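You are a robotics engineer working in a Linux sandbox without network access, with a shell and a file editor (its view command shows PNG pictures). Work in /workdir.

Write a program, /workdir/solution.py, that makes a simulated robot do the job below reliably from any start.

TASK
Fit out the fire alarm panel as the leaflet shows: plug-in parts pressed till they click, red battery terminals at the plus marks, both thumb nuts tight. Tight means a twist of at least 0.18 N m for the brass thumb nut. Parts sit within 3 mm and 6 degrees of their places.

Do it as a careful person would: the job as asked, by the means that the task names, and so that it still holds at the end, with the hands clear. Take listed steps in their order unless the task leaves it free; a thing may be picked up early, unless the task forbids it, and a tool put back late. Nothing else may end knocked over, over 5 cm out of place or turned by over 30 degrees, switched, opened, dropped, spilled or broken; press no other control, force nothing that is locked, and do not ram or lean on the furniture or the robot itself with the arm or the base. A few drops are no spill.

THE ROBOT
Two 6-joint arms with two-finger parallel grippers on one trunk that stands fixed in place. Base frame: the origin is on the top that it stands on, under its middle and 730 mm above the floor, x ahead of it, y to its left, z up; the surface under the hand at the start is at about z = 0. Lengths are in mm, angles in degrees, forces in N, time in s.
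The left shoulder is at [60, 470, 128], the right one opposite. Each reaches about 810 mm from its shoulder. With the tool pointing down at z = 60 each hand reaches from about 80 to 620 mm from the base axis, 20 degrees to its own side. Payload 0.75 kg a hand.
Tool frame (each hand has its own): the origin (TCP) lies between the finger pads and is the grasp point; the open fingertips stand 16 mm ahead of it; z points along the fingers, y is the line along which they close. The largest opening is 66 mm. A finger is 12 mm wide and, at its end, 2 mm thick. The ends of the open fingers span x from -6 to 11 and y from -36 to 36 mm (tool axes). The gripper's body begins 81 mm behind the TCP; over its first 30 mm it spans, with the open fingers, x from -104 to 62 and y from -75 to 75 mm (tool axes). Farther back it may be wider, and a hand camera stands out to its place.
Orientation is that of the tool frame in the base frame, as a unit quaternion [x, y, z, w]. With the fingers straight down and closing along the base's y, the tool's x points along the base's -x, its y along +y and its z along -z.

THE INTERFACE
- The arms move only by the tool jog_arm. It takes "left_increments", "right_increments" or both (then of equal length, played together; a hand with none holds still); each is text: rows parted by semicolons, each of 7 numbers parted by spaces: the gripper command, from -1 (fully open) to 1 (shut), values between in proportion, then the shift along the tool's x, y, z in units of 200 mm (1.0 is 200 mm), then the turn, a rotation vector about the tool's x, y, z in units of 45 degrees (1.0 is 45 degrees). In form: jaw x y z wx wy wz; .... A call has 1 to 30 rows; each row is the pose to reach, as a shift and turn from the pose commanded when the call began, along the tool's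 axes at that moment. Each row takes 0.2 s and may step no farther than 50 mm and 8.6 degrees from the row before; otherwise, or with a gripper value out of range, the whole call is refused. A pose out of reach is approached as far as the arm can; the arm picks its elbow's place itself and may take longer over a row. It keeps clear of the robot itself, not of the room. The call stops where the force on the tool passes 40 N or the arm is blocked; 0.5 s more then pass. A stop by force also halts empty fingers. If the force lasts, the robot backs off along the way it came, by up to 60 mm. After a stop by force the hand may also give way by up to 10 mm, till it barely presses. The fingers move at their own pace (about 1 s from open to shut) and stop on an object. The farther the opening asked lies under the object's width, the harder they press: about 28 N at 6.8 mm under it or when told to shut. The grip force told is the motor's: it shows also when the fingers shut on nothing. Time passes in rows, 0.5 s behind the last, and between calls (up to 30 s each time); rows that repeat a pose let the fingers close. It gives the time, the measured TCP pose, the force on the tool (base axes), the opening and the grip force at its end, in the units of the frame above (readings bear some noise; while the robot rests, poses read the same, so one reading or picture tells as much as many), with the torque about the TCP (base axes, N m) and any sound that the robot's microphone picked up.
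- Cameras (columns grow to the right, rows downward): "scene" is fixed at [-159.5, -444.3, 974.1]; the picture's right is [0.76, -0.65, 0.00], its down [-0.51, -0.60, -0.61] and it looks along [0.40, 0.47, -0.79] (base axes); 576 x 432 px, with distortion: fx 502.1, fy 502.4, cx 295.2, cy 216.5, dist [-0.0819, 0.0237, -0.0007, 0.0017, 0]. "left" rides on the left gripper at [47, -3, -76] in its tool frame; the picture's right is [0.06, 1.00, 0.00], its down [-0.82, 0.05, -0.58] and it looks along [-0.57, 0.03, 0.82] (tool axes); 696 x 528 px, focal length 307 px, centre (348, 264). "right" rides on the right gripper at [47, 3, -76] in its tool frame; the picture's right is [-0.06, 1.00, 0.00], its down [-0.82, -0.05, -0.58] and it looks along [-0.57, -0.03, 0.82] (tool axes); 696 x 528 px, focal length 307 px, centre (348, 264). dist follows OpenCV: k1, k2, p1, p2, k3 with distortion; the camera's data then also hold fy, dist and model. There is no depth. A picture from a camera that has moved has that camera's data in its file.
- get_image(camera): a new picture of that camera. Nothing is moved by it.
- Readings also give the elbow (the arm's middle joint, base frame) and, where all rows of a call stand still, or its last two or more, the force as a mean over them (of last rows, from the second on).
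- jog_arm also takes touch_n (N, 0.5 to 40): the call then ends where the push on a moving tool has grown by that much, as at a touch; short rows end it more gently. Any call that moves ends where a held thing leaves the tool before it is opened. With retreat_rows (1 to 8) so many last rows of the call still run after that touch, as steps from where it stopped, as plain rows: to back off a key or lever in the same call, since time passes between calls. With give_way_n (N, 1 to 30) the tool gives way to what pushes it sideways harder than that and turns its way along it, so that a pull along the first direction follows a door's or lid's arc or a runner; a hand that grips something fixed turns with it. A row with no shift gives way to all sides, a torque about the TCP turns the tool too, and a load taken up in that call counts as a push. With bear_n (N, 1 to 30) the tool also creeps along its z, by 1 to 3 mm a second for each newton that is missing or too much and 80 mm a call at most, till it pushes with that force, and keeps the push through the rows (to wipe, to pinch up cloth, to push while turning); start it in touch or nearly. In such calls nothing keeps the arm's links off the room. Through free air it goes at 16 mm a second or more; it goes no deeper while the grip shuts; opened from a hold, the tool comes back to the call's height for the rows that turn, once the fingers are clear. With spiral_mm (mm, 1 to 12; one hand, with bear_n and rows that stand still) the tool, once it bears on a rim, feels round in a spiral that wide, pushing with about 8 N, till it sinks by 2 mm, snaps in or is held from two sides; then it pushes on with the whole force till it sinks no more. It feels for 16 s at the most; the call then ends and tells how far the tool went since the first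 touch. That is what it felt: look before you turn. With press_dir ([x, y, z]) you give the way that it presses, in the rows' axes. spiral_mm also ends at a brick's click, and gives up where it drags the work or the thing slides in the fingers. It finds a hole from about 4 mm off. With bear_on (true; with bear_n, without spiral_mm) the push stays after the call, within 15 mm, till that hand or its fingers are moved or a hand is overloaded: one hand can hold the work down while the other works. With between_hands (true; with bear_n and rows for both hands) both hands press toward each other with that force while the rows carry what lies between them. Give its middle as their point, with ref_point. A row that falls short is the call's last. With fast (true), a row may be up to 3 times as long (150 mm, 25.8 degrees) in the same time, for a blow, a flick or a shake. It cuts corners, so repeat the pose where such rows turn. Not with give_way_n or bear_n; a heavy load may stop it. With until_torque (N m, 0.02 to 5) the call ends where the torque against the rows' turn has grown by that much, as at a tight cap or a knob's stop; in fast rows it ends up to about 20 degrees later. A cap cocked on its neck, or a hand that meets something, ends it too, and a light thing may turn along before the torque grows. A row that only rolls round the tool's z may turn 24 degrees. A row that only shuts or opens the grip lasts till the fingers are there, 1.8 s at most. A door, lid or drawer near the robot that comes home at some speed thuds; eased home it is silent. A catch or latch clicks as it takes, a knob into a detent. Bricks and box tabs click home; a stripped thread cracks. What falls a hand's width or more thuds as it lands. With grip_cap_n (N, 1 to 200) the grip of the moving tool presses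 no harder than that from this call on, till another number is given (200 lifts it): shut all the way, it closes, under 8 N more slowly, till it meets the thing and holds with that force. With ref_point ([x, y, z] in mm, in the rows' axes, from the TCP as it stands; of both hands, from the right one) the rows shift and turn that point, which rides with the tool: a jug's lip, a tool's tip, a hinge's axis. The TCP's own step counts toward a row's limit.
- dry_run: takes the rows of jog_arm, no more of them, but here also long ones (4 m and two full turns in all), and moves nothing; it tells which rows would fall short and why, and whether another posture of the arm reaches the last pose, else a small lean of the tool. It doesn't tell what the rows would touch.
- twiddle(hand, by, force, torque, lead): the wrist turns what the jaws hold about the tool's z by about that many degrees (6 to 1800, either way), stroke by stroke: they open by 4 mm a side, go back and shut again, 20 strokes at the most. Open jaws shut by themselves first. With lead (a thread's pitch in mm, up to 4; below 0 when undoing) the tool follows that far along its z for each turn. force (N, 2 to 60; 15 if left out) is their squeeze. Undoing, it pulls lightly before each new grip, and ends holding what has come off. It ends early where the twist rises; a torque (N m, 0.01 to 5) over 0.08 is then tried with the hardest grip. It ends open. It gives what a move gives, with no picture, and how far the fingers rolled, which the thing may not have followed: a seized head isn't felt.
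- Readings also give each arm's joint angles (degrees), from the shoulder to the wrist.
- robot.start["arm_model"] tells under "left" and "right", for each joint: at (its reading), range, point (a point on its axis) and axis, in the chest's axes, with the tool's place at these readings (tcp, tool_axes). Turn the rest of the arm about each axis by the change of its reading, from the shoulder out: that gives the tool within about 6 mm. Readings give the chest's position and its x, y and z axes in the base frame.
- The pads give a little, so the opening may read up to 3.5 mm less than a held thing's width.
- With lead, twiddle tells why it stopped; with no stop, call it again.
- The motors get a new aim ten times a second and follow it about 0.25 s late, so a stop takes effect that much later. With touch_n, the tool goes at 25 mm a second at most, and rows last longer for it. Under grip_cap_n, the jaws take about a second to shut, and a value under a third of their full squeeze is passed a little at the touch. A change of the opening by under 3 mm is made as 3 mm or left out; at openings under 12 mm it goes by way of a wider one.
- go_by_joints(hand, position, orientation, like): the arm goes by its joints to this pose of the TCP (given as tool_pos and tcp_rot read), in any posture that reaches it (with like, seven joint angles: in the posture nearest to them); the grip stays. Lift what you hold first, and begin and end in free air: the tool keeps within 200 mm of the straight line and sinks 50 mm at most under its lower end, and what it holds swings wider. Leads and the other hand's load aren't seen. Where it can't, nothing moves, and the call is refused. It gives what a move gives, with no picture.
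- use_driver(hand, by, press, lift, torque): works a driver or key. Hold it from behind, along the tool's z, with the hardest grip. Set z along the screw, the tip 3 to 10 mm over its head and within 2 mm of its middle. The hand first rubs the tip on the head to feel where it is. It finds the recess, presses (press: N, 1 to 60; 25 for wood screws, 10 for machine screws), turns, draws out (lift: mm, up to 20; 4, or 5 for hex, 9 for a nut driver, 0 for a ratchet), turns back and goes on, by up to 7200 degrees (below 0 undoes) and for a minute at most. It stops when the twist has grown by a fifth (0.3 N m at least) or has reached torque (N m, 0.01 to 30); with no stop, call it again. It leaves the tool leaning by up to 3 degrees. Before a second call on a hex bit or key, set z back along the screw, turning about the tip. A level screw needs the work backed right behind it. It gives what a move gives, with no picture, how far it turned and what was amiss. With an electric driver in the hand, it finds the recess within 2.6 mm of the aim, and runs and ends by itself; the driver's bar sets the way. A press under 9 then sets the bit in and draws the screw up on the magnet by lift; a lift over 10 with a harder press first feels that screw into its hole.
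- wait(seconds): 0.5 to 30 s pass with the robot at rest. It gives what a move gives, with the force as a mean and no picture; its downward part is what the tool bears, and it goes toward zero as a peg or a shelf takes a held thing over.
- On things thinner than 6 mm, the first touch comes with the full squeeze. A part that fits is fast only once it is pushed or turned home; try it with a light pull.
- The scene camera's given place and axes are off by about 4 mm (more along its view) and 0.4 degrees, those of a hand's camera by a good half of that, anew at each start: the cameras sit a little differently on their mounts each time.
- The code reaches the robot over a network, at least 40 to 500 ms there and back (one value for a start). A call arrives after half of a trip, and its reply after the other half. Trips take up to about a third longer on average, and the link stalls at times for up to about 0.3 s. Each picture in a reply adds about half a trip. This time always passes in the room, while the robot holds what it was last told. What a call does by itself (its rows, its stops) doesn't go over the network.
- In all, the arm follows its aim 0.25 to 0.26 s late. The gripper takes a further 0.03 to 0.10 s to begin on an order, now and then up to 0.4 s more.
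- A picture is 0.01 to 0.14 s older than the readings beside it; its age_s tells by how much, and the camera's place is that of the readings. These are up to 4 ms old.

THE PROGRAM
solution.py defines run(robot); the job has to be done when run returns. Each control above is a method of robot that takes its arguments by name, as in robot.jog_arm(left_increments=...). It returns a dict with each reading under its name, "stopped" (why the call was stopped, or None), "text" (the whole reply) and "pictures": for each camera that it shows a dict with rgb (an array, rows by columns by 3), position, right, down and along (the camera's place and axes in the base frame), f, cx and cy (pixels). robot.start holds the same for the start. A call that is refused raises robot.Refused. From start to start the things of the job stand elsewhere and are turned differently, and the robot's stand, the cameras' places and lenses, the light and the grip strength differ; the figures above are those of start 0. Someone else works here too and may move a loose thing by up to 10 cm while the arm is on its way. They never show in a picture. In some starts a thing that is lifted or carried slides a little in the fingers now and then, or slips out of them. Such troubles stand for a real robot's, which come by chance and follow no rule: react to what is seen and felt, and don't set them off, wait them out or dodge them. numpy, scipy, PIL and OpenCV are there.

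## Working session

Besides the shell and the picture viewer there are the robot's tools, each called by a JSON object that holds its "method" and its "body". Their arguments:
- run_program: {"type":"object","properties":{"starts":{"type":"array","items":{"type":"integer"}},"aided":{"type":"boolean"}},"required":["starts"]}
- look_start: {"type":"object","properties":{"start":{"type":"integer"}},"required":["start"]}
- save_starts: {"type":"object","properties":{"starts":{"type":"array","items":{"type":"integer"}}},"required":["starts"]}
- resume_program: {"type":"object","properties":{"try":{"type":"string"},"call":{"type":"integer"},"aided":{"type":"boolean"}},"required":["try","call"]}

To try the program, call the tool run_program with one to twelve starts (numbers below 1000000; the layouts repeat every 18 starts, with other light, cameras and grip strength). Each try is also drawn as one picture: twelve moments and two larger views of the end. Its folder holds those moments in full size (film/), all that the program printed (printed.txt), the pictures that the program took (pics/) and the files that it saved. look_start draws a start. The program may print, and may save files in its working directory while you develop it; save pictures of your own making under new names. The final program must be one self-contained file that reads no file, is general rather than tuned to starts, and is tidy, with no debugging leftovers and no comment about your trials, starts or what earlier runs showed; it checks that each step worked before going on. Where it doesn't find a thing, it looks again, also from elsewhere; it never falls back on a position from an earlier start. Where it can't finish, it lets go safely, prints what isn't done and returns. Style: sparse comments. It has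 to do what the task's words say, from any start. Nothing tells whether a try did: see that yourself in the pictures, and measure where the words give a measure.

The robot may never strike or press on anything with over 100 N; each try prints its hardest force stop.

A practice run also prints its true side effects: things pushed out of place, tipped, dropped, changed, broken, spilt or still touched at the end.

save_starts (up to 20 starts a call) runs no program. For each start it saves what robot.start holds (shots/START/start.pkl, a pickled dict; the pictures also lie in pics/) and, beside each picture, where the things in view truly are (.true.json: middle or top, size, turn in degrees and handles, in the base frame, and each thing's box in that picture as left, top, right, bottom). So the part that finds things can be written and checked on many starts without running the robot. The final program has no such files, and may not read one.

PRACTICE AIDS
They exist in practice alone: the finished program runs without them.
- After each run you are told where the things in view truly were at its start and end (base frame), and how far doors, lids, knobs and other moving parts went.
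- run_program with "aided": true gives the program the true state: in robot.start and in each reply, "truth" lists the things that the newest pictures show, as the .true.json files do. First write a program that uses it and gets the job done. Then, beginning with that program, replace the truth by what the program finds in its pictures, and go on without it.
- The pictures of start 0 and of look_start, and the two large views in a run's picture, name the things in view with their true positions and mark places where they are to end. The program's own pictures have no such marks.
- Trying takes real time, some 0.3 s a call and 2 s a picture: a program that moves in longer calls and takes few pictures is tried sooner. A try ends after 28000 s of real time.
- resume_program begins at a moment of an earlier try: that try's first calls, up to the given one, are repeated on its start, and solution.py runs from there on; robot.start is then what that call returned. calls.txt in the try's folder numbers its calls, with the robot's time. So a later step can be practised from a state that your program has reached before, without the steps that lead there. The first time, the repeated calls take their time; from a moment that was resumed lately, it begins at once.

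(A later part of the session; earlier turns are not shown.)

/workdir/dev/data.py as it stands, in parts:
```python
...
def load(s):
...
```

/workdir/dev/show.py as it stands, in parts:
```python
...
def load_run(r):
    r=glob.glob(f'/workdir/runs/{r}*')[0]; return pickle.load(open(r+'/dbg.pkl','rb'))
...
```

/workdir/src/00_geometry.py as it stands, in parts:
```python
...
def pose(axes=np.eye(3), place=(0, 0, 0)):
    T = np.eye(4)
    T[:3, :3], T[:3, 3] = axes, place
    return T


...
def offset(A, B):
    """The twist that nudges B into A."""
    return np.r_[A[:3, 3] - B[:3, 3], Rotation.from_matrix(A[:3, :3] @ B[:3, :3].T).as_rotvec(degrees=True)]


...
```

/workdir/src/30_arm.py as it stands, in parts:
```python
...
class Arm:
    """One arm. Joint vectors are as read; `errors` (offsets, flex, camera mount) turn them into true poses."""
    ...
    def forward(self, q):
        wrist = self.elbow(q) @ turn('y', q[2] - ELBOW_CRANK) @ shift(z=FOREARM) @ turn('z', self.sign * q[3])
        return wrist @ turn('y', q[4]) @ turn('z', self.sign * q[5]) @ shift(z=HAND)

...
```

```bash
cd /workdir; grep -E "DRY" runs/011_start1/log.txt | cut -c1-420; for s in 1 2 3 4 5 6; do echo "== $s"; grep -E "TROUBLE|stopped|inward|PRESS|RELAX|LOOK in|PROBE centre" runs/011_start$s/log.txt | cut -c1-200; grep TRIAL runs/011_start$s/log.txt | awk '{print $4,$5}' | sort | uniq -c | tr '\n' ';'; echo; done
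```

```text
0/2 DRY [-4, -10, 157, 51, 45, 52] [239.49 372.66  15.5 ] left hand would fall short: row 1 (row 1: the arm would meet the robot's body; short by 11.0 mm and 3.0 degrees; no clear posture reaches the last pose from here; it does with the tool turned by [-12.0, 8.0, -6.0] degrees about the base axes)
0/2 DRY [-4, -5, 150, 51, 45, 52] [280.52 375.53  19.78] every row is in reach
0/2 DRY [-4, 0, 143, 51, 48, 52] [313.3  372.22  25.59] every row is in reach
0/2 DRY [-4, 5, 136, 51, 52, 52] [342.47 367.28  30.73] every row is in reach
0/2 DRY [-4, -10, 150, 0, 45, 0] [241.47 482.81   5.17] every row is in reach
0/2 DRY [-4, -10, 150, 0, 45, 170] [241.47 482.81   5.17] every row is in reach
0/2 DRY [40, -5, 150, 0, 60, 0] [152.46 392.27   5.43] every row is in reach
0/2 DRY [40, 0, 145, 0, 75, 0] [138.98 403.58  29.38] left hand would fall short: row 1 (row 1: the arm would meet the robot's body; short by 48.0 mm and 7.0 degrees; no clear posture reaches the last pose from here)
== 1
178/59 inward [463.02 337.29 115.63] q [ 56.22  51.67  40.83  -5.41  88.55 -36.67] seat axes [ 0. -1.  1.  0.]
212/82 PROBE centre [ 0.55 -0.99  0.45 -0.4   0.11 -0.17] [ 5.16  3.15 -0.82]
212/83 LOOK in part by picture [-0.56 -0.63  5.74 -0.28 -0.04 -0.26]
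329/166 PROBE centre [ 1.91  0.43 -1.77  0.01  0.15  0.11] [4.56 3.06 0.38]
329/167 LOOK in part by picture [ 0.64  0.82  3.9   0.15  0.14 -0.06]
     25 corner FAIL;      4 corner OK;      6 straight FAIL;      1 straight OK;
== 2
171/61 inward [-271.85  397.99  113.4 ] q [56.59 29.76 79.78 -3.83 71.01 58.43] seat axes [ 1. -0.  0.  1.]
214/98 PROBE centre [ 0.58 -0.51 -4.23  0.01  0.16 -0.03] [-0.19  1.6   0.6 ]
214/99 LOOK in part by picture [-2.37 -0.48  4.25 -0.16  3.33 -0.05]
304/176 PROBE centre [ 1.02 -0.56 -1.91 -0.25 -0.03 -0.16] [-2.4   2.5  -0.38]
304/177 LOOK in part by picture [ 0.89 -1.02  3.63  0.03 -1.64 -0.6 ]
     24 corner FAIL;      5 corner OK;      5 straight FAIL;      2 straight OK;
== 3
260/82 inward [560.14 -61.19 116.71] q [54.38 48.37 46.59 -3.32 82.7  -2.55] seat axes [-0.5   0.87 -0.87 -0.5 ]
307/119 PROBE centre [-0.15  0.11 -2.75  0.38  0.24 -0.36] [ 1.31 -0.85 -0.  ]
307/120 LOOK in part by picture [ 0.48  0.44  2.41  0.33  0.29 -0.48]
411/205 PROBE centre [-1.19  0.86 -2.61  0.33  0.06  0.28] [ 5.05 -0.51 -0.11]
411/206 LOOK in part by picture [-0.45  1.06  2.61  0.25  0.    0.2 ]
618/377 PRESS 0 [ 0.99 -0.05 -2.98  0.47  0.39  0.46] [6.34 0.48 1.38] False
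620/378 PRESS 4 [ 1.03 -0.19 -3.47  0.5   0.22  0.21] [ 6.21 -1.45  5.49] False
621/379 PRESS 8 [ 0.67  0.03 -4.29  0.57  0.32  0.45] [ 0.36 -0.13 13.8 ] False
622/380 PRESS 12 [ 0.66 -0.06 -4.35  0.41  0.29  0.37] [ 2.79 -0.91 14.09] False
623/381 PRESS 16 [ 0.62 -0.11 -4.34  0.31  0.36  0.37] [ 2.75 -0.81 18.19] False
624/382 PRESS 20 [ 0.62 -0.2  -4.45  0.41  0.29  0.47] [ 1.91 -0.15 20.6 ] False
625/383 PRESS 25 [ 0.5  -0.29 -4.54  0.31  0.36  0.37] [-1.45 -0.73 24.61] False
626/384 PRESS 30 [ 1.15 -0.78 -5.11  0.25  0.26  0.47] [-0.21 -1.04 29.2 ] True
628/385 RELAX [ 1.42 -0.3  -4.83  0.22 -0.41  0.36] [ 7.92 -0.45  1.88]
628/386 LOOK in part by picture [ 3.67 -0.03  1.5   0.51 -3.14  0.27]
     26 corner FAIL;      3 corner OK;      2 straight FAIL;      5 straight OK;
== 4
136/43 TROUBLE the relay is not where it was
171/58 TROUBLE the relay is not where it was
195/62 TROUBLE the relay is not where it was
203/64 TROUBLE the relay is not where it was
243/73 inward [317.63 142.89 382.58] q [  71.57   30.03   83.07   -0.72   65.21 -139.72] seat axes [ 0.51 -0.04 -0.86 -0.02]
248/75    stopped: stopped in row 3 (right hand): the force on the tool passed its limit at 44 N (the readings are from after the stop); the commanded pose is now the measured one
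255/80 PROBE centre [-4.34 30.26 -1.57  0.28 -0.5  -0.33] [ 0.43 -0.59  0.28]
      1 corner OK;
== 5
211/74 inward [-392.23  454.35  115.57] q [50.55 53.99 33.64 -3.58 87.64 52.85] seat axes [ 1. -0.  0.  1.]
288/135 PROBE centre [ 0.51 -0.5   0.04 -0.19 -0.76  0.11] [-4.01  5.59 -1.51]
288/136 LOOK in part by picture [ 0.51 -0.82  5.71 -0.36 -1.05  0.02]
416/244 PROBE centre [-0.74 -0.38 -2.15  0.71 -0.73  0.33] [-5.12  5.78  0.67]
416/245 LOOK in part by picture [-0.84 -0.14  3.11  0.81 -0.41  0.37]
     27 corner FAIL;      2 corner OK;      7 straight FAIL;
== 6
301/104 inward [228.91 285.29 118.2 ] q [ 39.29  10.21 111.84  -1.43  59.42 -53.62] seat axes [ 0. -1.  1.  0.]
310/111 PROBE centre [-0.02  1.46 -2.65 -0.12  0.03 -0.29] [1.17 1.82 0.4 ]
310/112 LOOK in part by picture [ 0.91  0.47  2.67 -0.01 -0.48 -0.31]
429/206 PROBE centre [-0.43  1.05 -2.48 -0.19 -0.26 -0.04] [ 1.57  1.73 -0.01]
429/207 LOOK in part by picture [ 0.5   0.1   2.91 -0.18 -0.36 -0.11]
      6 corner FAIL;     23 corner OK;      3 straight FAIL;      4 straight OK;
```

```bash
cd /workdir && cat > /tmp/a4.py <<'E'
import sys,pickle,numpy as np
np.set_printoptions(suppress=True,linewidth=250,precision=1,sign=' ',floatmode='fixed')
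for s,n in ((1,16),(5,12),(6,12),(2,10),(3,8)):
    L=[l for l in pickle.load(open(f'/workdir/runs/{sys.argv[1]}_start{s}/dbg.pkl','rb'))['L'] if l['mode']!='probe']
    print(s)
    for l in L[:n]:
        w=l['w']; print('%2d'%l['k'],l['mode'][0],int(l['ok']),l['u'].astype(int),l['err'],l['h'],l['f'],'miss',w[1][:3]-np.r_[l['err']-1.3*l['u'],1.5],'dn',w[2][:3],l['F'][0],'sl',w[3][:3],l['F'][1],'end',w[4][:3],l['F'][2])
E
python3 /tmp/a4.py 011; grep -E "in hand|LOOK" runs/011_start1/log.txt | head -14 | cut -c1-150
```

```text
1
 0 c 0 [ 1  1] [ 0.0  0.0] 1.2 1.5 miss [ 0.7  0.0  0.1] dn [-1.7 -2.0  1.5] [ 2.2  1.5  0.3] sl [ 1.8  0.4 -2.3] [-4.8 -3.0 -1.2] end [ 1.5  0.5 -1.0] [ 5.7  3.7  0.5]
 1 c 0 [ 1  1] [-0.0 -0.0] 1.2 5.0 miss [ 0.0 -2.2  1.7] dn [-1.7 -0.6  0.8] [ 1.8  1.0  2.8] sl [ 1.0  2.1  0.1] [-6.3 -5.6  0.4] end [ 1.1  5.5  2.0] [ 4.2  2.3  3.2]
 2 c 1 [ 1  1] [-0.2  0.1] 1.2 1.5 miss [-0.5  0.8  1.9] dn [-0.2 -2.7  0.3] [ 2.1  1.9  2.8] sl [ 1.6 -0.0 -2.6] [-5.3 -4.0 -0.6] end [ 1.6  0.0 -2.4] [ 4.2  2.9  0.2]
 3 c 1 [ 1  1] [ 0.1 -0.3] 1.2 5.0 miss [-1.2 -0.2  5.2] dn [-2.4 -2.6  1.1] [ 2.7  2.8  5.4] sl [ 2.0 -0.1 -2.9] [-5.7 -5.2  1.5] end [ 1.9  0.2 -2.5] [ 2.4  0.8  3.3]
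 4 s 1 [ 0  0] [-0.0 -0.0] 2.2 1.5 miss [-0.1 -0.2  0.7] dn [ 1.3 -0.3 -2.5] [-0.6 -0.7 10.5] sl [ 1.3 -0.3 -2.5] [-0.6 -0.7 10.5] end [ 1.3 -0.3 -2.5] [-0.6 -0.7 10.5]
 5 c 0 [ 1  1] [-0.5 -0.4] 1.2 5.0 miss [-1.9 -0.2  1.7] dn [-0.2 -3.5  0.4] [-3.3 -2.0  3.3] sl [ 1.9  0.3 -2.2] [-5.9 -4.9 -1.5] end [ 2.2  2.8  2.3] [ 4.8  3.2  4.3]
 6 c 0 [ 1  1] [-0.4 -0.0] 1.2 5.0 miss [ 0.0 -0.7  0.7] dn [-2.7  0.0  1.6] [-1.5 -0.6  1.3] sl [ 1.6  1.7  0.0] [-6.8 -6.5  1.4] end [ 2.4  4.6  2.2] [ 6.3  4.3  4.2]
 7 c 0 [ 1  1] [ 0.4  0.1] 2.2 1.5 miss [ 0.2 -0.3  1.7] dn [-0.9 -1.3  0.8] [-1.0  0.2  6.3] sl [ 1.8  0.3 -2.3] [-6.1 -5.4 -0.5] end [ 1.0  3.3  2.1] [ 5.9  3.5  5.3]
 8 c 0 [ 1  1] [-0.6  0.8] 1.2 3.0 miss [-1.0  1.0  1.2] dn [-2.8 -0.9  2.4] [-0.8  0.5  1.2] sl [ 1.2  1.2 -1.1] [-5.0 -4.0 -0.2] end [ 0.4  3.7  2.2] [ 6.4  4.1  2.6]
 9 s 0 [ 0  0] [ 0.0  0.0] 1.2 3.0 miss [ 1.0 -0.8 -0.7] dn [ 0.8 -0.9  0.5] [ 0.4 -0.9  1.0] sl [ 0.8 -0.9  0.5] [ 0.4 -0.9  1.0] end [ 0.8 -0.9  0.5] [ 0.4 -0.9  1.0]
10 c 0 [ 1  1] [ 0.8 -0.8] 2.2 3.0 miss [ 1.5  0.3 -1.1] dn [-1.3 -1.9  3.2] [ 0.2  0.4  0.5] sl [ 0.8  1.4 -0.8] [-4.7 -3.4 -0.3] end [-0.1  3.9  2.3] [ 4.8  3.5  2.0]
11 c 0 [ 1 -1] [-0.8  0.3] 2.2 5.0 miss [-0.9  1.3  0.4] dn [-2.6  1.6  0.9] [-4.6 -2.5  5.3] sl [ 0.1 -0.9  0.3] [-8.9 -1.9  2.3] end [ 0.4 -1.1  0.6] [-6.6  0.9  6.0]
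12 c 1 [ 1  1] [ 0.2 -0.4] 1.2 5.0 miss [-0.3 -0.7  3.6] dn [-1.6 -1.8  1.0] [ 4.7  3.1  4.5] sl [ 1.5  1.0 -1.9] [-5.1 -6.1  0.4] end [ 2.3  0.8 -2.6] [ 1.4  0.2  1.7]
13 c 0 [ 1  1] [ 0.0  0.5] 1.2 1.5 miss [ 0.9  0.0  0.3] dn [-1.9 -0.7  1.8] [-1.4 -1.3  0.7] sl [ 0.6  2.1  0.2] [-5.3 -3.5 -1.1] end [-0.8  4.7  2.2] [ 5.1  4.5  2.2]
14 s 0 [ 0  0] [ 0.0  0.0] 2.2 5.0 miss [-0.4  0.2  0.7] dn [-0.3  0.1  2.0] [  2.0   0.6  14.7] sl [-0.3  0.1  2.0] [  2.0   0.6  14.7] end [-0.3  0.1  2.0] [  2.0   0.6  14.7]
15 c 1 [ 1 -1] [ 0.5 -0.6] 1.2 1.5 miss [-0.1  0.7 -0.4] dn [-0.6  1.4  1.2] [  0.0   0.7  12.7] sl [ 0.8 -1.3  0.9] [-5.6 -2.6  6.5] end [ 1.7  0.4 -2.6] [-3.6 -1.5  6.3]
5
 0 c 0 [-1  1] [ 0.0  0.0] 1.2 1.5 miss [ 1.0  1.1  0.5] dn [ 0.2 -1.1 -1.8] [ 2.0 -1.4 -0.2] sl [-1.2  1.0 -0.7] [ 4.9 -5.7  0.2] end [-1.9  1.3  0.0] [-2.5  3.7  0.3]
 1 c 0 [-1  1] [-0.0 -0.0] 1.2 5.0 miss [ 0.8 -0.5  1.7] dn [ 1.3 -1.4 -1.5] [ 1.9 -1.2 -0.2] sl [-0.6  0.2 -3.3] [ 10.2 -12.1  -3.8] end [-2.3  1.9  0.6] [-2.6  3.7  2.9]
 2 c 0 [-1  1] [-0.2  0.1] 1.2 1.5 miss [ 0.8  0.5  1.4] dn [ 0.7 -1.7 -0.2] [-1.4  1.7  0.1] sl [-0.6 -0.1 -3.0] [ 6.6 -7.4 -1.1] end [-1.2  0.5 -0.7] [-3.0  3.6  0.9]
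 3 c 0 [-1  1] [ 0.1 -0.3] 1.2 5.0 miss [ 0.1  1.0 -1.8] dn [ 2.6 -2.5  4.3] [ 0.1 -0.4 -0.1] sl [-1.1  0.4 -2.1] [ 5.8 -6.9 -1.2] end [-1.6  0.4 -0.4] [-2.7  4.3  0.3]
 4 s 0 [ 0  0] [-0.0 -0.0] 2.2 1.5 miss [ 1.1  0.1  5.1] dn [-1.1 -0.6 -2.3] [-2.6  3.2  2.4] sl [-1.1 -0.6 -2.3] [-2.6  3.2  2.4] end [-1.1 -0.6 -2.3] [-2.6  3.2  2.4]
 5 c 0 [-1  1] [-0.5 -0.4] 1.2 5.0 miss [-0.5  0.0 -0.6] dn [ 0.0 -1.0 -0.6] [ 2.8 -3.4  4.4] sl [-0.9  0.2 -1.9] [ 11.7 -12.1  -4.1] end [-3.8  2.4  3.1] [-4.8  6.0  5.1]
 6 c 0 [-1  1] [-0.4 -0.0] 1.2 5.0 miss [ 0.8 -0.8  2.0] dn [ 0.2 -0.2 -2.8] [ 1.6 -1.7 -0.2] sl [-0.5  0.2 -3.3] [  9.7 -11.3  -2.8] end [-2.6  2.1  1.2] [-1.7  0.5  3.2]
 7 c 1 [-1  1] [ 0.4  0.1] 2.2 1.5 miss [-0.2 -0.2  2.3] dn [ 3.2 -1.4 -0.8] [ 0.7 -1.6  5.1] sl [-0.5 -0.1 -3.9] [ 7.5 -6.9 -0.2] end [-0.5  0.3 -3.2] [-1.2  3.7  0.0]
 8 c 0 [-1  1] [-0.6  0.8] 1.2 3.0 miss [-0.6 -1.8  0.4] dn [ 1.0 -0.2 -1.4] [-0.1 -3.1  2.7] sl [-0.9  0.4 -2.7] [ 5.6 -6.4 -4.4] end [-2.3  1.9  0.6] [-1.1  2.8  2.6]
 9 s 0 [ 0  0] [ 0.0  0.0] 1.2 3.0 miss [-1.2 -0.6 -2.3] dn [ 0.5 -0.3  1.2] [-1.0  2.2 -1.8] sl [ 0.5 -0.3  1.2] [-1.0  2.2 -1.8] end [ 0.5 -0.3  1.2] [-1.0  2.2 -1.8]
10 c 0 [-1  1] [ 0.8 -0.8] 2.2 3.0 miss [-0.5 -2.4  0.7] dn [ 1.7 -4.2  1.6] [ 1.3 -3.0 10.9] sl [-1.0 -0.6 -2.5] [ 4.7 -6.8  2.8] end [-1.2 -0.5 -1.8] [-2.2  3.1  3.2]
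11 c 0 [-1  1] [-0.8  0.3] 2.2 5.0 miss [ 0.6 -1.9  1.6] dn [ 2.2 -1.4  2.9] [ 1.5 -1.1  5.2] sl [-1.4 -0.0 -0.7] [ 7.4 -8.2 -0.7] end [-1.5  0.1 -0.1] [-1.4  1.7  0.8]
6
 0 c 1 [ 1  1] [ 0.0  0.0] 1.2 1.5 miss [-1.5 -0.3  1.1] dn [-1.7 -1.5  0.4] [-0.1  1.3  6.7] sl [ 0.2  0.7 -0.4] [-3.6 -3.1  0.6] end [-0.1  1.7 -2.7] [-2.1 -0.6  1.4]
 1 c 1 [ 1  1] [-0.0 -0.0] 1.2 5.0 miss [-0.2 -0.1  1.6] dn [-1.3 -0.9  0.1] [-0.1  0.3  4.7] sl [ 0.2  1.4 -1.9] [-6.6 -8.3 -0.9] end [-0.0  1.6 -2.9] [-2.8 -2.9  0.7]
 2 c 1 [ 1  1] [-0.2  0.1] 1.2 1.5 miss [-0.4 -0.7  1.5] dn [-2.3  0.1 -0.3] [ 0.7  1.9  5.8] sl [-0.1  1.4 -2.1] [-4.6 -5.7 -1.7] end [ 0.0  1.5 -3.1] [ 0.4 -1.0  2.7]
 3 c 0 [ 1  1] [ 0.1 -0.3] 1.2 5.0 miss [-0.7 -0.7  0.7] dn [-0.7 -2.1  0.4] [ 2.6  1.7  9.2] sl [ 0.5  2.3 -0.3] [-4.8 -4.7  1.4] end [ 0.1  1.9 -0.6] [-1.9 -0.2  7.2]
 4 s 1 [ 0  0] [-0.0 -0.0] 2.2 1.5 miss [ 1.3  0.4 -1.1] dn [-0.4  1.5 -3.2] [ 0.7  0.2  3.5] sl [-0.4  1.5 -3.2] [ 0.7  0.2  3.5] end [-0.4  1.5 -3.2] [ 0.7  0.2  3.5]
 5 c 0 [-1 -1] [-0.5 -0.4] 1.2 5.0 miss [-0.5 -0.7 -0.2] dn [ 1.2  0.9 -0.4] [-0.7 -1.0  1.2] sl [-1.2  0.1 -0.8] [ 6.5  8.0  5.0] end [-1.3  0.2 -0.5] [ 4.6  5.9  8.1]
 6 c 1 [ 1  1] [-0.4 -0.0] 1.2 5.0 miss [ 1.2  0.5  0.6] dn [-2.3 -1.2  0.4] [ 1.9  2.1  8.3] sl [-0.1  1.6 -1.9] [-6.4 -6.3 -2.1] end [-0.1  1.5 -3.0] [-1.6 -0.6  2.8]
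 7 c 1 [ 1  1] [ 0.4  0.1] 2.2 1.5 miss [-0.9 -2.5  2.1] dn [-1.4 -2.8  0.7] [  1.6   0.5  11.1] sl [ 0.3  0.5 -0.3] [-3.6 -3.7  0.7] end [-0.1  1.3 -2.8] [ 0.4  1.1  3.5]
 8 c 1 [ 1  1] [-0.6  0.8] 1.2 3.0 miss [-1.6 -0.1  2.3] dn [-1.7 -0.9  0.4] [-0.0  2.3  7.3] sl [ 0.4  0.8 -1.6] [-5.2 -3.9 -0.6] end [ 0.3  1.3 -2.6] [-2.4 -0.9  3.9]
 9 s 1 [ 0  0] [ 0.0  0.0] 1.2 3.0 miss [-0.3  0.3 -0.1] dn [ 0.2  1.1 -2.4] [-1.4  1.1  2.5] sl [ 0.2  1.1 -2.4] [-1.4  1.1  2.5] end [ 0.2  1.1 -2.4] [-1.4  1.1  2.5]
10 c 1 [ 1  1] [ 0.8 -0.8] 2.2 3.0 miss [-0.0  1.0  0.2] dn [-0.4 -0.9  0.1] [  3.0   6.7  12.6] sl [ 0.6  0.1 -0.3] [-4.8 -2.7  0.7] end [ 0.3  1.3 -2.7] [ 0.8  0.7  3.8]
11 c 0 [ 1 -1] [-0.8  0.3] 2.2 5.0 miss [-1.1 -0.9  0.9] dn [-2.5  1.4  0.5] [ 0.6 -1.7  4.1] sl [ 0.5 -0.2  0.4] [-0.1  5.1  0.5] end [ 1.1 -0.2  0.6] [-0.6  4.0  6.4]
2
 0 c 0 [-1  1] [ 0.0  0.0] 1.2 1.5 miss [ 0.7  0.1  0.7] dn [ 0.2 -3.1  1.6] [-0.4  0.6  1.1] sl [-2.9  0.6 -0.4] [ 2.4 -2.9 -1.0] end [-1.1  1.2 -1.8] [-0.3  1.4  0.8]
 1 c 0 [-1  1] [-0.0 -0.0] 1.2 5.0 miss [-0.3 -0.9  0.2] dn [ 2.4 -0.5  0.4] [-0.1 -0.3  0.5] sl [-1.8  3.7 -0.7] [ 1.2 -2.2 -1.0] end [-3.8  4.1 -0.8] [-3.5  3.8  4.1]
 2 c 0 [-1  1] [-0.2  0.1] 1.2 1.5 miss [-0.4 -0.3 -1.0] dn [-0.4 -1.2  0.8] [-1.1  1.1  0.5] sl [-2.7  1.5  1.4] [ 2.0 -3.5 -1.2] end [-2.6  2.4  0.7] [-1.0  3.1 -0.5]
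 3 c 0 [-1  1] [ 0.1 -0.3] 1.2 5.0 miss [ 1.4 -0.8  1.4] dn [ 0.9 -1.6 -1.2] [-1.0  1.2 -0.7] sl [-0.9  1.5 -1.7] [ 4.0 -3.4 -0.2] end [-3.7  3.4 -0.7] [-2.7  4.9  5.7]
 4 s 1 [ 0  0] [-0.0 -0.0] 2.2 1.5 miss [-0.3 -1.3  1.0] dn [-0.1 -0.6 -2.9] [ 0.4  0.1  2.3] sl [-0.1 -0.6 -2.9] [ 0.4  0.1  2.3] end [-0.1 -0.6 -2.9] [ 0.4  0.1  2.3]
 5 c 0 [ 1 -1] [-0.5 -0.4] 1.2 5.0 miss [-1.0  3.0 -3.4] dn [-3.7  0.4 -0.2] [-0.2 -0.3 -0.7] sl [ 2.7 -4.6  4.3] [-1.5  2.0  0.1] end [ 2.6 -4.4 -1.0] [ 3.3 -4.2  1.6]
 6 c 0 [-1  1] [-0.4 -0.0] 1.2 5.0 miss [-0.5  0.2 -0.9] dn [ 0.7 -2.5  2.6] [-1.6  2.5  0.3] sl [-5.1  2.5 -0.1] [ 2.3 -2.2  0.2] end [-5.8  2.9 -1.1] [-1.9  2.7  1.5]
 7 c 1 [-1  1] [ 0.4  0.1] 2.2 1.5 miss [ 0.6 -0.6  1.4] dn [ 1.0 -1.9 -1.3] [ 1.4  0.2  3.1] sl [-0.2  0.6 -2.9] [ 6.1 -4.9 -1.6] end [-0.5  0.7 -4.4] [ 1.0 -0.1  0.3]
 8 c 0 [-1  1] [-0.6  0.8] 1.2 3.0 miss [-1.2 -0.1  3.0] dn [ 0.0 -1.3 -1.4] [ 0.7 -0.7  0.5] sl [-1.0  1.4 -1.9] [ 3.5 -4.7  1.1] end [-2.4  2.7 -1.1] [-2.7  3.1  6.5]
 9 s 1 [ 0  0] [ 0.0  0.0] 1.2 3.0 miss [-1.3  0.2  0.3] dn [-0.4  0.9 -3.2] [-0.2  0.3  2.7] sl [-0.4  0.9 -3.2] [-0.2  0.3  2.7] end [-0.4  0.9 -3.2] [-0.2  0.3  2.7]
3
 0 c 0 [ 1 -1] [ 0.0  0.0] 1.2 1.5 miss [-1.2  1.7  4.7] dn [-0.8 -0.4 -1.4] [ 0.2  0.3  2.0] sl [-0.4 -0.1 -3.6] [-11.1   2.4  -1.7] end [ 1.0 -1.5 -1.0] [ 2.2  0.0  3.5]
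 1 c 0 [ 1 -1] [-0.0 -0.0] 1.2 5.0 miss [ 0.9 -0.6 -2.8] dn [-1.4  1.6  3.6] [ 1.8 -0.8  0.9] sl [  2.1 -11.4   0.9] [-6.0  1.0 -0.6] end [  2.2 -10.5   1.4] [ 4.7 -0.0 -0.3]
 2 c 0 [ 1 -1] [-0.2  0.1] 1.2 1.5 miss [-0.1 -0.2  0.8] dn [-0.7  1.1 -2.4] [-1.9  0.4  1.0] sl [ 0.1 -0.7 -2.9] [-8.8  0.6 -0.5] end [ 0.9 -5.2 -0.3] [ 6.2 -0.7  1.4]
 3 c 0 [ 1 -1] [ 0.1 -0.3] 1.2 5.0 miss [ 1.4 -1.1  0.7] dn [-1.0  1.9  0.6] [-1.0 -0.0  0.8] sl [ 1.6 -7.8 -0.5] [-5.5  0.3  0.3] end [  2.2 -12.0  -0.6] [ 5.3 -0.7  2.7]
 4 s 1 [ 0  0] [-0.0 -0.0] 2.2 1.5 miss [-0.1  0.1 -0.6] dn [-0.3 -0.2 -5.2] [-3.0  0.8  5.0] sl [-0.3 -0.2 -5.2] [-3.0  0.8  5.0] end [-0.3 -0.2 -5.2] [-3.0  0.8  5.0]
 5 c 0 [-1  1] [-0.5 -0.4] 1.2 5.0 miss [ 1.4 -0.2 -2.9] dn [ 0.6 -0.3  2.6] [ 3.1 -0.1 -0.3] sl [-2.6 12.5  4.4] [ 5.6 -0.9 -0.4] end [-2.2 13.5 -0.7] [-5.8  1.6  1.7]
 6 c 0 [ 1 -1] [-0.4 -0.0] 1.2 5.0 miss [-1.4  0.6  1.4] dn [-1.3  1.2 -1.7] [-2.5 -0.7  0.4] sl [ 0.9 -9.0 -0.6] [-5.1  0.8  0.0] end [  2.0 -13.0  -0.4] [ 5.5 -0.3  1.6]
 7 c 0 [ 1 -1] [ 0.4  0.1] 2.2 1.5 miss [-0.6 -0.2  2.4] dn [-1.1  1.0 -1.0] [-1.7 -0.8  1.5] sl [ 0.3 -0.1 -3.0] [-4.5  1.2 -1.4] end [ 1.1 -4.9 -0.4] [ 5.3 -1.1  2.1]
153/47    in hand 17 0.83 [ 1.83 -0.01  0.75 -0.03  0.58  0.06] (np.float64(0.9453333333333334), np.float64(0.0), array([2.  , 0.  , 0.75]))
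178/59    in hand 19 0.90 [ 1.12 -0.15 -0.71  0.19 -1.72 -0.09] (np.float64(0.8391066134163524), np.float64(-3.0), array([1.  , 0.  , 0.75]))
178/59 LOOK hover part by picture [ 0.19  1.81 22.48  0.4   2.62  0.61]
189/67    in hand 20 0.90 [ 0.06 -0.05 -0.06  0.15  0.06 -0.03] (np.float64(0.910786110207937), np.float64(0.0), array([0., 0., 0.]))
189/67 LOOK hover part by picture [-0.92 -0.59 21.8   0.04  0.38 -0.16]
201/75    in hand 21 0.88 [ 0.04 -0.02 -0.05  0.05  0.02  0.08] (np.float64(0.9239662596445444), np.float64(0.0), array([0., 0., 0.]))
201/75 LOOK hover part by picture [-1.61  8.27 17.59  0.21  0.26 -0.17]
212/83    in hand 22 0.91 [ 0.09 -0.04 -0.11  0.06  0.15  0.04] (np.float64(0.9298123239326432), np.float64(0.0), array([0., 0., 0.]))
212/83 LOOK in part by picture [-0.56 -0.63  5.74 -0.28 -0.04 -0.26]
252/113    in hand 23 0.91 [-0.06 -0.05 -0.05  0.06 -0.21  0.01] (np.float64(0.8901249039196446), np.float64(0.0), array([0., 0., 0.]))
252/113 LOOK hover part by picture [ 1.22  2.44 19.88 -0.39  0.43 -0.17]
264/121    in hand 24 0.89 [ 0.   -0.02 -0.04  0.06 -0.08  0.02] (np.float64(0.912450339498048), np.float64(0.0), array([0., 0., 0.]))
264/121 LOOK hover part by picture [ 1.35  5.84 21.55  0.24  0.2  -0.15]
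275/129    in hand 25 0.91 [ 0.02 -0.01  0.    0.03  0.08  0.08] (np.float64(0.8739102887333103), np.float64(0.0), array([0., 0., 0.]))
```

```bash
cd /workdir && for s in 6 3 5; do grep -E "PROBE" runs/011_start$s/log.txt | cut -c1-170 | head -9; done; python3 - <<'E'
import pickle
L=[l for l in pickle.load(open('/workdir/runs/011_start6/dbg.pkl','rb'))['L'] if l['mode']=='probe']
print(L[0]['text'])
E
grep -vE "new |way|settle" runs/011_start4/log.txt | cut -c1-220 | tail -42
```

```text
310/111 PROBE centre [-0.02  1.46 -2.65 -0.12  0.03 -0.29] [1.17 1.82 0.4 ]
313/113 PROBE 3 0 [-0.05  1.27 -2.85 -0.04  0.1  -0.29] [-1.04  2.38  0.3 ] dq [-0.29  0.44 -0.28 -0.31  0.5   0.21]
314/114 PROBE 7 0 [-0.15  1.17 -2.85 -0.04  0.1  -0.29] [-6.11  0.7  -0.79] dq [-0.86  0.47 -0.02 -0.85  0.74  0.21]
315/115 PROBE -3 0 [-0.33  1.53 -2.66  0.05  0.03 -0.05] [ 1.81 -0.37 -0.2 ] dq [ 0.49  0.31 -0.52  0.52 -0.05 -0.1 ]
316/116 PROBE -7 0 [-0.62  1.53 -2.14  0.13  0.26  0.19] [6.47 2.01 0.09] dq [ 1.17  0.34 -0.75  0.77 -0.29 -0.07]
317/117 PROBE 0 3 [-0.5   1.58 -2.15  0.21  0.18  0.36] [-0.56 -2.71  0.6 ] dq [ 0.53  0.43 -0.05  0.17  0.23 -0.22]
318/118 PROBE 0 7 [-0.23  1.6  -2.16  0.21  0.02  0.19] [ 0.57 -4.29  2.1 ] dq [ 0.94  0.46  0.29  0.77  0.42 -0.17]
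320/119 PROBE 0 -3 [-0.23  0.89 -1.76  0.21  0.02  0.03] [ 0.74  3.61 -0.11] dq [-0.14  0.25 -0.28 -0.34 -0.45  0.02]
321/120 PROBE 0 -7 [-0.3   0.87 -1.77  0.13 -0.05  0.19] [2.86 8.95 0.88] dq [-0.67  0.18 -0.56 -0.66 -0.75 -0.31]
307/119 PROBE centre [-0.15  0.11 -2.75  0.38  0.24 -0.36] [ 1.31 -0.85 -0.  ]
309/121 PROBE 3 0 [-0.43 -0.22 -3.22  0.19  0.37 -0.37] [-4.06  0.4   0.51] dq [-0.2   0.28 -0.81 -0.15  1.03 -0.24]
310/122 PROBE 7 0 [-0.16 -0.24 -3.45  0.39  0.24 -0.37] [-3.99 -0.72  0.21] dq [-0.4   0.31 -0.5  -0.02  1.3  -0.36]
311/123 PROBE -3 0 [-1.   -0.34 -3.06  0.35  0.4  -0.37] [ 5.26 -0.27 -0.21] dq [-0.1   0.06 -0.97  0.15  0.37 -0.35]
312/124 PROBE -7 0 [-2.16 -0.27 -2.17  0.31  0.56 -0.45] [ 8.28 -0.48 -0.21] dq [ 0.04 -0.14 -0.83  0.19 -0.13 -0.41]
313/125 PROBE 0 3 [-0.92  0.25 -3.95  0.39  0.25 -0.21] [-1.5  -1.58  1.41] dq [-0.98 -0.08 -0.6  -0.51  0.49 -0.17]
314/126 PROBE 0 7 [-0.49  0.72 -4.4   0.64  0.21 -0.38] [ 3.1  -5.48  0.21] dq [-2.16 -0.02 -0.85 -1.08  0.59 -0.46]
315/127 PROBE 0 -3 [-0.77 -0.67 -5.11  0.23  0.21 -0.37] [-0.82  2.42  5.5 ] dq [ 0.66 -0.12 -0.68  0.61  0.67 -0.31]
316/128 PROBE 0 -7 [-1.14 -1.13 -4.99  0.13  0.27 -0.46] [0.46 3.98 3.69] dq [ 1.77 -0.14 -0.58  1.36  0.71 -0.38]
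288/135 PROBE centre [ 0.51 -0.5   0.04 -0.19 -0.76  0.11] [-4.01  5.59 -1.51]
290/137 PROBE 3 0 [ 1.72  0.16  0.33 -0.05 -1.1  -0.13] [-3.52  1.58  1.99] dq [-0.58  0.82 -1.77 -0.12  1.16 -0.08]
291/138 PROBE 7 0 [10.04  2.02  1.46 -0.42 -2.    0.39] [ 2.1 -4.4  2.9] dq [-0.94  0.54 -1.35 -0.3   1.47 -0.14]
292/139 PROBE -3 0 [ 0.24 -1.11  0.38 -0.16 -0.98 -0.25] [-0.02  3.    1.21] dq [ 0.66  0.9  -1.59  0.73  1.52 -0.08]
293/140 PROBE -7 0 [-0.94  0.04 -1.48  0.04 -0.64 -0.01] [0.98 6.   0.02] dq [ 1.6   0.94 -1.79  1.28  1.67 -0.29]
294/141 PROBE 0 3 [-0.15  0.22 -3.01  0.49 -0.76  0.06] [-4.81  4.48 -0.62] dq [-0.66  0.21 -0.84  0.09  0.85 -0.36]
296/142 PROBE 0 7 [-0.01  0.29 -3.35  0.5  -0.99 -0.09] [ 2.89 -7.2   6.6 ] dq [-1.5   0.53 -1.28 -0.26  1.64 -0.36]
297/143 PROBE 0 -3 [-0.36 -0.45 -2.52  0.39 -0.76 -0.06] [-5.04  9.58  0.29] dq [ 0.48  0.12 -0.98  0.8   0.38 -0.24]
298/144 PROBE 0 -7 [-0.41 -0.39 -2.58  0.28 -0.53 -0.06] [-3.84 10.99 -0.2 ] dq [ 1.37 -0.01 -0.98  1.07 -0.05 -0.1 ]
time_s: 312.9
left_tool_pos: [339.8, 243.6, 37.3]
left_tcp_rot: [0.732, 0.681, 0.008, -0.01]
left_contact_force: [-2.4, -1.0, 0.3]
left_ft_torque: [-0.01, 0.0, -0.01]
left_finger_gap: 13.8
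left_gripper_force: 32.8
left_joint angles: [39.6, 11.5, 0.0, 113.7, -1.4, 55.8, -53.7]
left_elbow: [151.0, 394.0, 410.0]
right_tool_pos: [265.7, -431.4, 205.2]
right_tcp_rot: [0.008, 1.0, 0.025, 0.014]
right_contact_force: [0.5, 0.0, -0.4]
right_ft_torque: [0.03, -0.01, 0.01]
right_finger_gap: 65.9
right_gripper_force: 0.1
right_joint angles: [8.1, -29.8, 0.0, 122.4, 2.7, 85.4, 8.8]
right_elbow: [-37.0, -483.8, 418.0]
left joints allow a turn about the tool's z of: [120.0, -230.0]
chest position: [-0.1, -0.0, 128.0]
chest axes: [[1.0, 0.0, 0.0], [0.0, 1.0, 0.0], [0.0, 0.0, 1.0]]
48/23    panel 9 right 0.76 1042 doubt 2.1 tool [-1.09  1.5  -0.35 -0.08  0.01 -0.12]
52/25    panel 10 right 0.76 782 doubt 1.7 tool [ 1.66 -0.48 -1.01 -0.5   0.16 -0.21]
58/27    panel 11 right 0.90 809 doubt 1.3 tool [-0.37  1.63 -0.04  0.01 -0.05 -0.01]
64/29 fingers right 0.9724137931034482 145 [-3.43 -2.2   0.59]
64/29 calibration [386.24  -0.75   0.03  -0.12   0.38   0.71  -0.07  -0.83   0.72  -2.32  -0.23  -0.05  -0.16   0.3    4.05  -1.51  -3.52   0.03  -0.07  -0.13   0.23   0.89  -0.43  -0.96   2.02   2.94  -0.25  -0.09
  -0.13   0.07  -2.88  -2.06   0.89  -0.11   0.15  -0.02]
64/29 leaflet [124.    44.     2.25] 1715.8676
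64/29 PLAN relay right 1.2211200237136992 False [-140.2   -22.97   10.5 ] [ 0. -1.  0.] [1. 0. 0.]
101/31    hover 13 [0.98 0.94 1.   0.06] [-0.44  1.33  1.08 -0.38  0.38  0.01]
104/32    at grip [ 0.44 -0.54 -0.58  0.16 -0.27 -0.21] [-0.   0.8  0.5]
105/33    gap 27.0 28.0
110/36    in hand 14 0.83 [-0.06  0.1   0.79 -0.02 -0.21  0.03] (np.float64(0.936814051327594), np.float64(0.0), array([0., 0., 0.]))
114/37    put [-0.83 -2.46 -1.13 -0.45  0.19 -0.19] [0.9 0.1 2.3]
117/39 PLAN relay left 1.295665249655324 False [-170.    14.    10.5] [ 0.   -0.79 -0.62] [1. 0. 0.]
136/43    hover 15 [0.89 0.87 1.   0.03] None
136/43 TROUBLE the relay is not where it was
136/43 PLAN relay left 2.7897342181428284 False [ 63.76 248.03  10.5 ] [ 0. -1.  0.] [1. 0. 0.]
148/46    hover 16 [0.95 0.98 1.   0.07] [ 0.18  0.35 -0.76  0.78  0.24 -0.05]
153/49    at grip [ 1.06 -0.54  1.91 -0.17 -0.15 -0.17] [ 4.01 -2.39 -1.4 ]
154/50    gap 27.0 28.0
161/53    in hand 17 0.91 [-0.32 -0.05  0.4   0.16 -0.53 -0.62] (np.float64(0.9282465506052703), np.float64(-3.0), array([ 0.  ,  0.  , -0.75]))
164/54    put [-0.19  0.37 -0.81  0.03  0.18 -0.06] [-0.4  0.6  5.3]
167/56 PLAN relay left 1.4095583313302724 False [-170.    64.    10.5] [ 0.   -0.79 -0.62] [1. 0. 0.]
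171/58    hover 18 [0.35 0.71 0.88 0.02] None
171/58 TROUBLE the relay is not where it was
171/58 PLAN relay right 1.093489447080215 False [-140.1   -21.26   10.5 ] [ 0. -1.  0.] [1. 0. 0.]
195/62    hover 19 [0.46 0.96 0.56 0.01] None
195/62 TROUBLE the relay is not where it was
195/62 PLAN relay right 1.0967081417775897 False [-139.64  -22.17   10.5 ] [ 0. -1.  0.] [1. 0. 0.]
203/64    hover 20 [0.98 0.97 1.   0.03] None
203/64 TROUBLE the relay is not where it was
203/64 survey left [-97.05 380.54 169.97] 54.8 ['relay']
216/67 survey left [-216.54  140.29  169.97] 47.0 ['relay']
243/73    in hand 23 0.31 [ 1.46  0.56  2.5   0.02  0.23 -0.05] (np.float64(0.12317147318990618), np.float64(0.0), array([1.5 , 0.6 , 2.25]))
243/73    panel 23 right 0.72 109 doubt 0.8 tool [-1.15 -1.55 11.6  -0.87  2.53 -0.62]
243/73 LOOK hover part by picture [ 5.5  26.86  0.45 -2.38 -0.56  0.54]
243/73 inward [317.63 142.89 382.58] q [  71.57   30.03   83.07   -0.72   65.21 -139.72] seat axes [ 0.51 -0.04 -0.86 -0.02]
248/75    stopped: stopped in row 3 (right hand): the force on the tool passed its limit at 44 N (the readings are from after the stop); the commanded pose is now the measured one
254/79 TRIAL 0 corner OK u [1. 1.] in [1. 1.] err [0. 0.] h 1.2 f 1.5 | hover miss [-0.34 24.87 -9.84] | down [ -3.55  24.18 -10.87] [-1.26  4.45 -1.55] | slid [-3.12 23.55 -9.43] [-3.58 11.72 -4.92] | end [-3.42 25.04 -
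255/80 PROBE centre [-4.34 30.26 -1.57  0.28 -0.5  -0.33] [ 0.43 -0.59  0.28]
255/81    in hand 24 0.31 [ 0.07  0.12 -0.19  0.06  0.24  0.21] (np.float64(0.1420607411418405), np.float64(0.0), array([0., 0., 0.]))
255/81    panel 24 right 0.39 57 doubt 0.8 tool [ 0.06  0.05  0.69  0.02  0.01 -0.07]
```

```bash
cd /workdir && for s in 6 1 3; do echo == $s; grep -E "in hand|  panel|LOOK" runs/011_start$s/log.txt | awk '/LOOK/{print a " | " b " | " $3} /in hand/{a=$4" "$5" "$6" "$7" "$8" "$9" "$10" "$11" "$12; sub(/\(np.*/,"",a)} /  panel/{b=$5" "$6" "$10" "$11" "$12" "$13" "$14" "$15" "$16}' | head -15; done
```

```text
== 6
34 0.76 [ 0.01 -0.01 -0.83 0.25 0.53 -0.04] | 0.66 934 [-0.41 0.33 -0.14 -0.09 -0.07 0.02]  | hover
35 0.79 [ 0.05 -0.08 0.15 0.2 0.46 0.03] | 0.65 948 [-0.31 0.24 -0.35 -0.1 -0.09 0.03]  | in
36 0.78 [ 0.08 0.01 0.07 -0.01 0.44 0.17] | 0.67 998 [-0.38 0.44 -0.38 -0.12 -0.07 0.01]  | hover
37 0.76 [-0.01 -0.03 -0.06 0.1 -0.28 0.15]  | 0.66 937 [-0.31 0.35 -0.03 -0.16 -0.11 0.02]  | hover
38 0.77 [ 0.12 -0.04 -0.22 0.1 0.1 -0.14] | 0.65 970 [-0.19 0.48 -0.1 -0.11 -0.05 0.03]  | hover
39 0.72 [ 0.02 -0.01 -0.15 -0.04 -0.18 0.06] | 0.63 928 [-0.16 0.34 -0.2 -0.11 -0.07 0.03]  | hover
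40 0.83 [ 0.07 -0.04 0.01 0.04 0.06 -0.01] | 0.65 955 [-0.34 0.18 -0.39 -0.12 -0.08 -0.02]  | in
41 0.78 [-0.08 -0.12 0.08 0.22 -0.22 0.03]  | 0.66 937 [-0.53 0.27 0.03 -0.12 -0.09 0.01]  | hover
42 0.80 [0.14 0.01 0.05 0.03 0.46 0.1 ] | 0.67 929 [-0.08 0.22 -0.01 -0.13 -0.08 0.02]  | hover
43 0.85 [-0.09 -0.01 0.06 0.06 -0.17 -0.12]  | 0.65 967 [-0.11 0.35 0.01 -0.15 -0.07 0.03]  | hover
44 0.79 [ 0.05 0. -0.32 -0.09 -0.39 -0.01] | 0.65 950 [-0.52 0.21 -0.3 -0.18 -0.07 0.02]  | hover
45 0.81 [-0.09 0. 0.31 -0.02 0.02 0.13]  | 0.65 929 [-0.34 0.23 -0.26 -0.14 -0.08 0.03]  | hover
46 0.73 [ 0.04 0. -0.4 -0.03 -0.57 -0.33] | 0.66 1001 [-0.54 0.12 -0.26 -0.11 -0.04 -0.03]  | hover
47 0.80 [-0.1 -0.06 0.36 0.2 0.38 -0.01]  | 0.67 947 [-0.44 0.18 -0.02 -0.15 -0.08 -0. ] | hover
48 0.71 [ 0.12 -0.02 -0.32 0.03 -0. -0.06] | 0.67 878 [-0.35 0.3 -0.19 -0.11 -0.07 0.01]  | hover
== 1
19 0.90 [ 1.12 -0.15 -0.71 0.19 -1.72 -0.09] | 0.82 948 [-1.34 0.87 0.1 -0.14 -0.11 0.18]  | hover
20 0.90 [ 0.06 -0.05 -0.06 0.15 0.06 -0.03] | 0.79 946 [-1.27 1.23 0.37 -0.17 -0.12 0.31]  | hover
21 0.88 [ 0.04 -0.02 -0.05 0.05 0.02 0.08] | 0.83 947 [-1.28 1. 0.63 -0.16 -0.11 0.24]  | hover
22 0.91 [ 0.09 -0.04 -0.11 0.06 0.15 0.04] | 0.72 962 [-1.54 1.08 0.24 -0.19 -0.14 0.24]  | in
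23 0.91 [-0.06 -0.05 -0.05 0.06 -0.21 0.01]  | 0.80 961 [-1.41 1.11 0.39 -0.14 -0.12 0.22]  | hover
24 0.89 [ 0. -0.02 -0.04 0.06 -0.08 0.02] | 0.82 956 [-1.42 1.06 0.35 -0.17 -0.12 0.23]  | hover
25 0.91 [ 0.02 -0.01 0. 0.03 0.08 0.08] | 0.80 942 [-1.58 1.2 0.38 -0.18 -0.14 0.26]  | hover
26 0.88 [ 0. 0. -0.08 0.04 -0.15 -0.01] | 0.83 949 [-1.57 1.21 0.25 -0.17 -0.12 0.3 ] | hover
27 0.91 [ 0.02 -0.07 -0. 0.11 0.07 0.06] | 0.72 956 [-1.8 1.23 0.43 -0.2 -0.13 0.3 ] | hover
28 0.91 [-0.04 0. 0.06 0.01 -0.07 0.02]  | 0.84 944 [-1.59 1.19 0.09 -0.2 -0.12 0.3 ] | hover
29 0.92 [ 0.02 -0.04 -0.02 0.13 0.02 0.02] | 0.77 956 [-1.51 1.12 0.27 -0.13 -0.09 0.32]  | hover
30 0.93 [ 0.05 -0.03 -0.06 0.08 0.07 -0. | 0.74 932 [-1.56 0.87 0.49 -0.17 -0.12 0.21]  | in
31 0.89 [-0.01 -0.01 -0.03 0.01 -0.06 0.02]  | 0.81 938 [-1.32 1.18 0.5 -0.17 -0.13 0.27]  | hover
32 0.92 [ 0.02 -0.02 -0.01 0.07 0.01 -0.03] | 0.76 951 [-1.85 1.04 0.48 -0.17 -0.12 0.31]  | hover
33 0.93 [-0.04 -0.02 0.07 0.1 -0.07 -0.02]  | 0.73 933 [-1.76 1. 0.41 -0.13 -0.14 0.27]  | hover
== 3
27 0.97 [-0.89 0.02 -0.59 -0.21 1.58 -0.01]  | 0.80 929 [ 0.87 -1.03 -0.11 0.18 -0.02 0.07] | hover
28 0.92 [-0.05 -0.02 0.12 -0.06 0.06 0.05]  | 0.75 891 [ 1.24 -1.03 0.03 0.2 0.02 0.08] | hover
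29 0.99 [-0.02 0.01 0.09 -0.02 0.07 0.05]  | 0.79 1007 [ 1. -0.97 0.01 0.17 0.04 0.07] | hover
30 0.99 [-0.02 -0.02 0.03 0.04 -0.02 -0. ] | 0.78 946 [ 1.21 -0.91 -0.06 0.17 -0.01 0.08] | hover
31 0.97 [ 0.02 0.02 -0.11 0.01 -0.08 0. | 0.76 943 [ 1.06 -1.07 -0.18 0.15 0.05 0.05] | hover
32 0.99 [-0.09 0.04 0.12 -0.13 -0.05 0.02]  | 0.73 853 [ 1.26 -1.12 -0.02 0.14 -0.09 0.02] | in
33 0.97 [-0.07 -0.02 0.09 -0.02 -0.03 0.01]  | 0.80 878 [ 1.19 -1.09 -0.24 0.18 -0.09 0.03] | hover
34 0.99 [ 0.02 -0.01 -0.02 -0.01 0.03 0.02] | 0.79 995 [ 1.21 -1.16 -0.2 0.14 0.02 0.08] | hover
35 0.99 [-0.02 0. 0.09 0.02 0.02 -0. ] | 0.77 902 [ 1.33 -0.96 -0.02 0.17 0. 0.08] | hover
36 0.99 [-0.05 -0.05 0.09 0.08 0.02 0.03]  | 0.77 916 [ 1.03 -1.1 -0.02 0.18 0.02 0.07] | hover
37 0.98 [-0.16 0.15 -0.06 -0.29 -0.39 0.03]  | 0.74 899 [ 1.34 -1.1 -0.27 0.18 0.02 0.07] | hover
38 1.00 [ 0.14 -0.09 0.06 0.14 0.39 0.01] | 0.78 950 [ 1.05 -1.1 -0.13 0.16 0.03 0.07] | hover
39 0.98 [-0.04 -0.01 0.02 0.05 -0.08 -0. ] | 0.81 869 [ 1.05 -1.07 -0.13 0.15 -0.09 0.01] | hover
40 0.98 [ 0.02 -0.03 0.01 0.03 0.09 0.03] | 0.77 955 [ 1.18 -0.86 0. 0.16 0.06 0.09] | hover
41 0.96 [-0.07 0.02 0.1 -0.06 -0.05 0.01]  | 0.75 894 [ 1.31 -0.79 -0.22 0.17 -0.02 0.04] | hover
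```

```bash
cd /workdir && cat > /tmp/a5.py <<'E'
import sys; sys.path.insert(0,'/workdir/dev')
from show import *
for s in (0,1,2,3,5,6):
    st=pickle.load(open(f'shots/{s}/start.pkl','rb')); r=type('R',(),{})(); r.start=st; a=Arm(r,'left'); m=st['arm_model']['left']
    T=pose(Rotation.from_quat(st['left_tcp_rot']).as_matrix(),st['left_tool_pos'])
    print(s,a.stated_mount[:3,3],offset(pose(np.array(m['tool_axes']).T,np.array(m['tcp'])+st['chest position']),T),a.q-np.delete(st['left_joint angles'],2), st['left_tool_pos'])
for s in (1,3,6):
    D=load_run(f'011_start{s}'); st=pickle.load(open(f'shots/{s}/start.pkl','rb')); r=type('R',(),{})(); r.start=st; a=Arm(r,'left')
    for l in [l for l in D['L'] if l['mode']=='probe'][:3]:
        j=eval(l['text'].split('left_joint angles: ')[1].split('\n')[0]); print(s,l['q']-np.delete(j,2), offset(a.forward(np.delete(j,2)),a.forward(l['q'])))
E
python3 /tmp/a5.py; grep -n -A3 -B3 "PROBE centre" runs/011_start6/log.txt | cut -c1-260 | head -8
```

```text
0 [ 46.63  -3.07 -75.73] [ 0.2   0.3   0.   -0.09 -0.06 -0.01] [ 0.11  0.04  0.05 -0.08  0.09  0.12] [374.9, 345.3, 262.5]
1 [ 47.68  -3.25 -76.15] [-0.3   0.1   0.1  -0.01  0.02 -0.01] [-0.04  0.02  0.02 -0.04 -0.02  0.07] [276.0, 221.3, 325.1]
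2 [ 46.86  -1.75 -75.78] [ 0.2   0.1   0.3  -0.05  0.09  0.05] [ 0.07 -0.07  0.18 -0.15 -0.08  0.12] [303.8, 180.1, 242.0]
3 [ 47.99  -3.1  -75.67] [ 0.2  -0.3  -0.1   0.08 -0.01 -0.03] [-0.02 -0.14  0.16  0.08 -0.11  0.07] [347.2, 232.2, 242.3]
5 [ 46.22  -3.2  -76.24] [-0.2   0.1   0.2   0.07  0.04 -0.  ] [-0.05 -0.11  0.16 -0.   -0.22  0.04] [332.8, 253.4, 271.5]
6 [ 46.    -3.03 -75.96] [-0.    0.    0.2  -0.07 -0.01  0.06] [ 0.05 -0.11  0.07 -0.07 -0.04  0.02] [363.3, 399.9, 311.6]
1 [ 0.   -0.03  0.07  0.09 -0.08 -0.02] [ 0.23  0.25  0.14  0.08 -0.05  0.03]
1 [ 0.04  0.12 -0.29 -0.    0.17 -0.  ] [ 0.11  0.45 -0.3   0.    0.01  0.01]
1 [ 0.04  0.15 -0.31 -0.08  0.11  0.05] [-0.23  0.48 -0.1   0.    0.1  -0.03]
3 [ 45.96  77.15 -69.39  -4.37 -11.08 -12.43] [-137.32  426.47  169.58   -2.67    5.25   59.11]
3 [ 46.04  77.21 -69.45  -4.58 -10.96 -12.31] [-137.12  426.37  169.78   -2.91    5.25   59.11]
3 [ 46.04  77.25 -69.6   -4.53 -11.01 -12.33] [-137.42  427.07  169.38   -2.79    5.37   59.11]
6 [-0.04  0.02  0.02  0.12 -0.01 -0.15] [ 0.12 -0.01  0.2   0.06 -0.08  0.04]
6 [-0.04 -0.06  0.08  0.12 -0.1  -0.15] [ 0.13 -0.    0.    0.13 -0.01  0.04]
6 [ 0.02 -0.03  0.    0.01 -0.03  0.06] [-0.02  0.2  -0.2   0.04  0.04 -0.05]
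107-301/104 LOOK hover part by picture [ 2.12 -1.84 18.56  0.36 -0.31  0.06]
108-301/104 inward [228.91 285.29 118.2 ] q [ 39.29  10.21 111.84  -1.43  59.42 -53.62] seat axes [ 0. -1.  1.  0.]
109-309/110 TRIAL 0 corner OK u [1. 1.] in [1. 1.] err [0. 0.] h 1.2 f 1.5 | hover miss [-1.51 -0.34  1.05] | down [-1.67 -1.53  0.36] [-0.11  1.31  6.7 ] | slid [ 0.24  0.75 -0.44] [-3.65 -3.06  0.61] | end [-0.1   1.73 -2.74 -1.64  1.09 -0.1 ] [-2.09 -0.63  
110:310/111 PROBE centre [-0.02  1.46 -2.65 -0.12  0.03 -0.29] [1.17 1.82 0.4 ]
111-310/112    in hand 35 0.79 [ 0.05 -0.08  0.15  0.2   0.46  0.03] (np.float64(0.8561940395549753), np.float64(0.0), array([-0.5,  0. ,  0. ]))
112-310/112    panel 35 left 0.65 948 doubt 0.7 tool [-0.31  0.24 -0.35 -0.1  -0.09  0.03]
113-310/112 LOOK in part by picture [ 0.91  0.47  2.67 -0.01 -0.48 -0.31]
--
```

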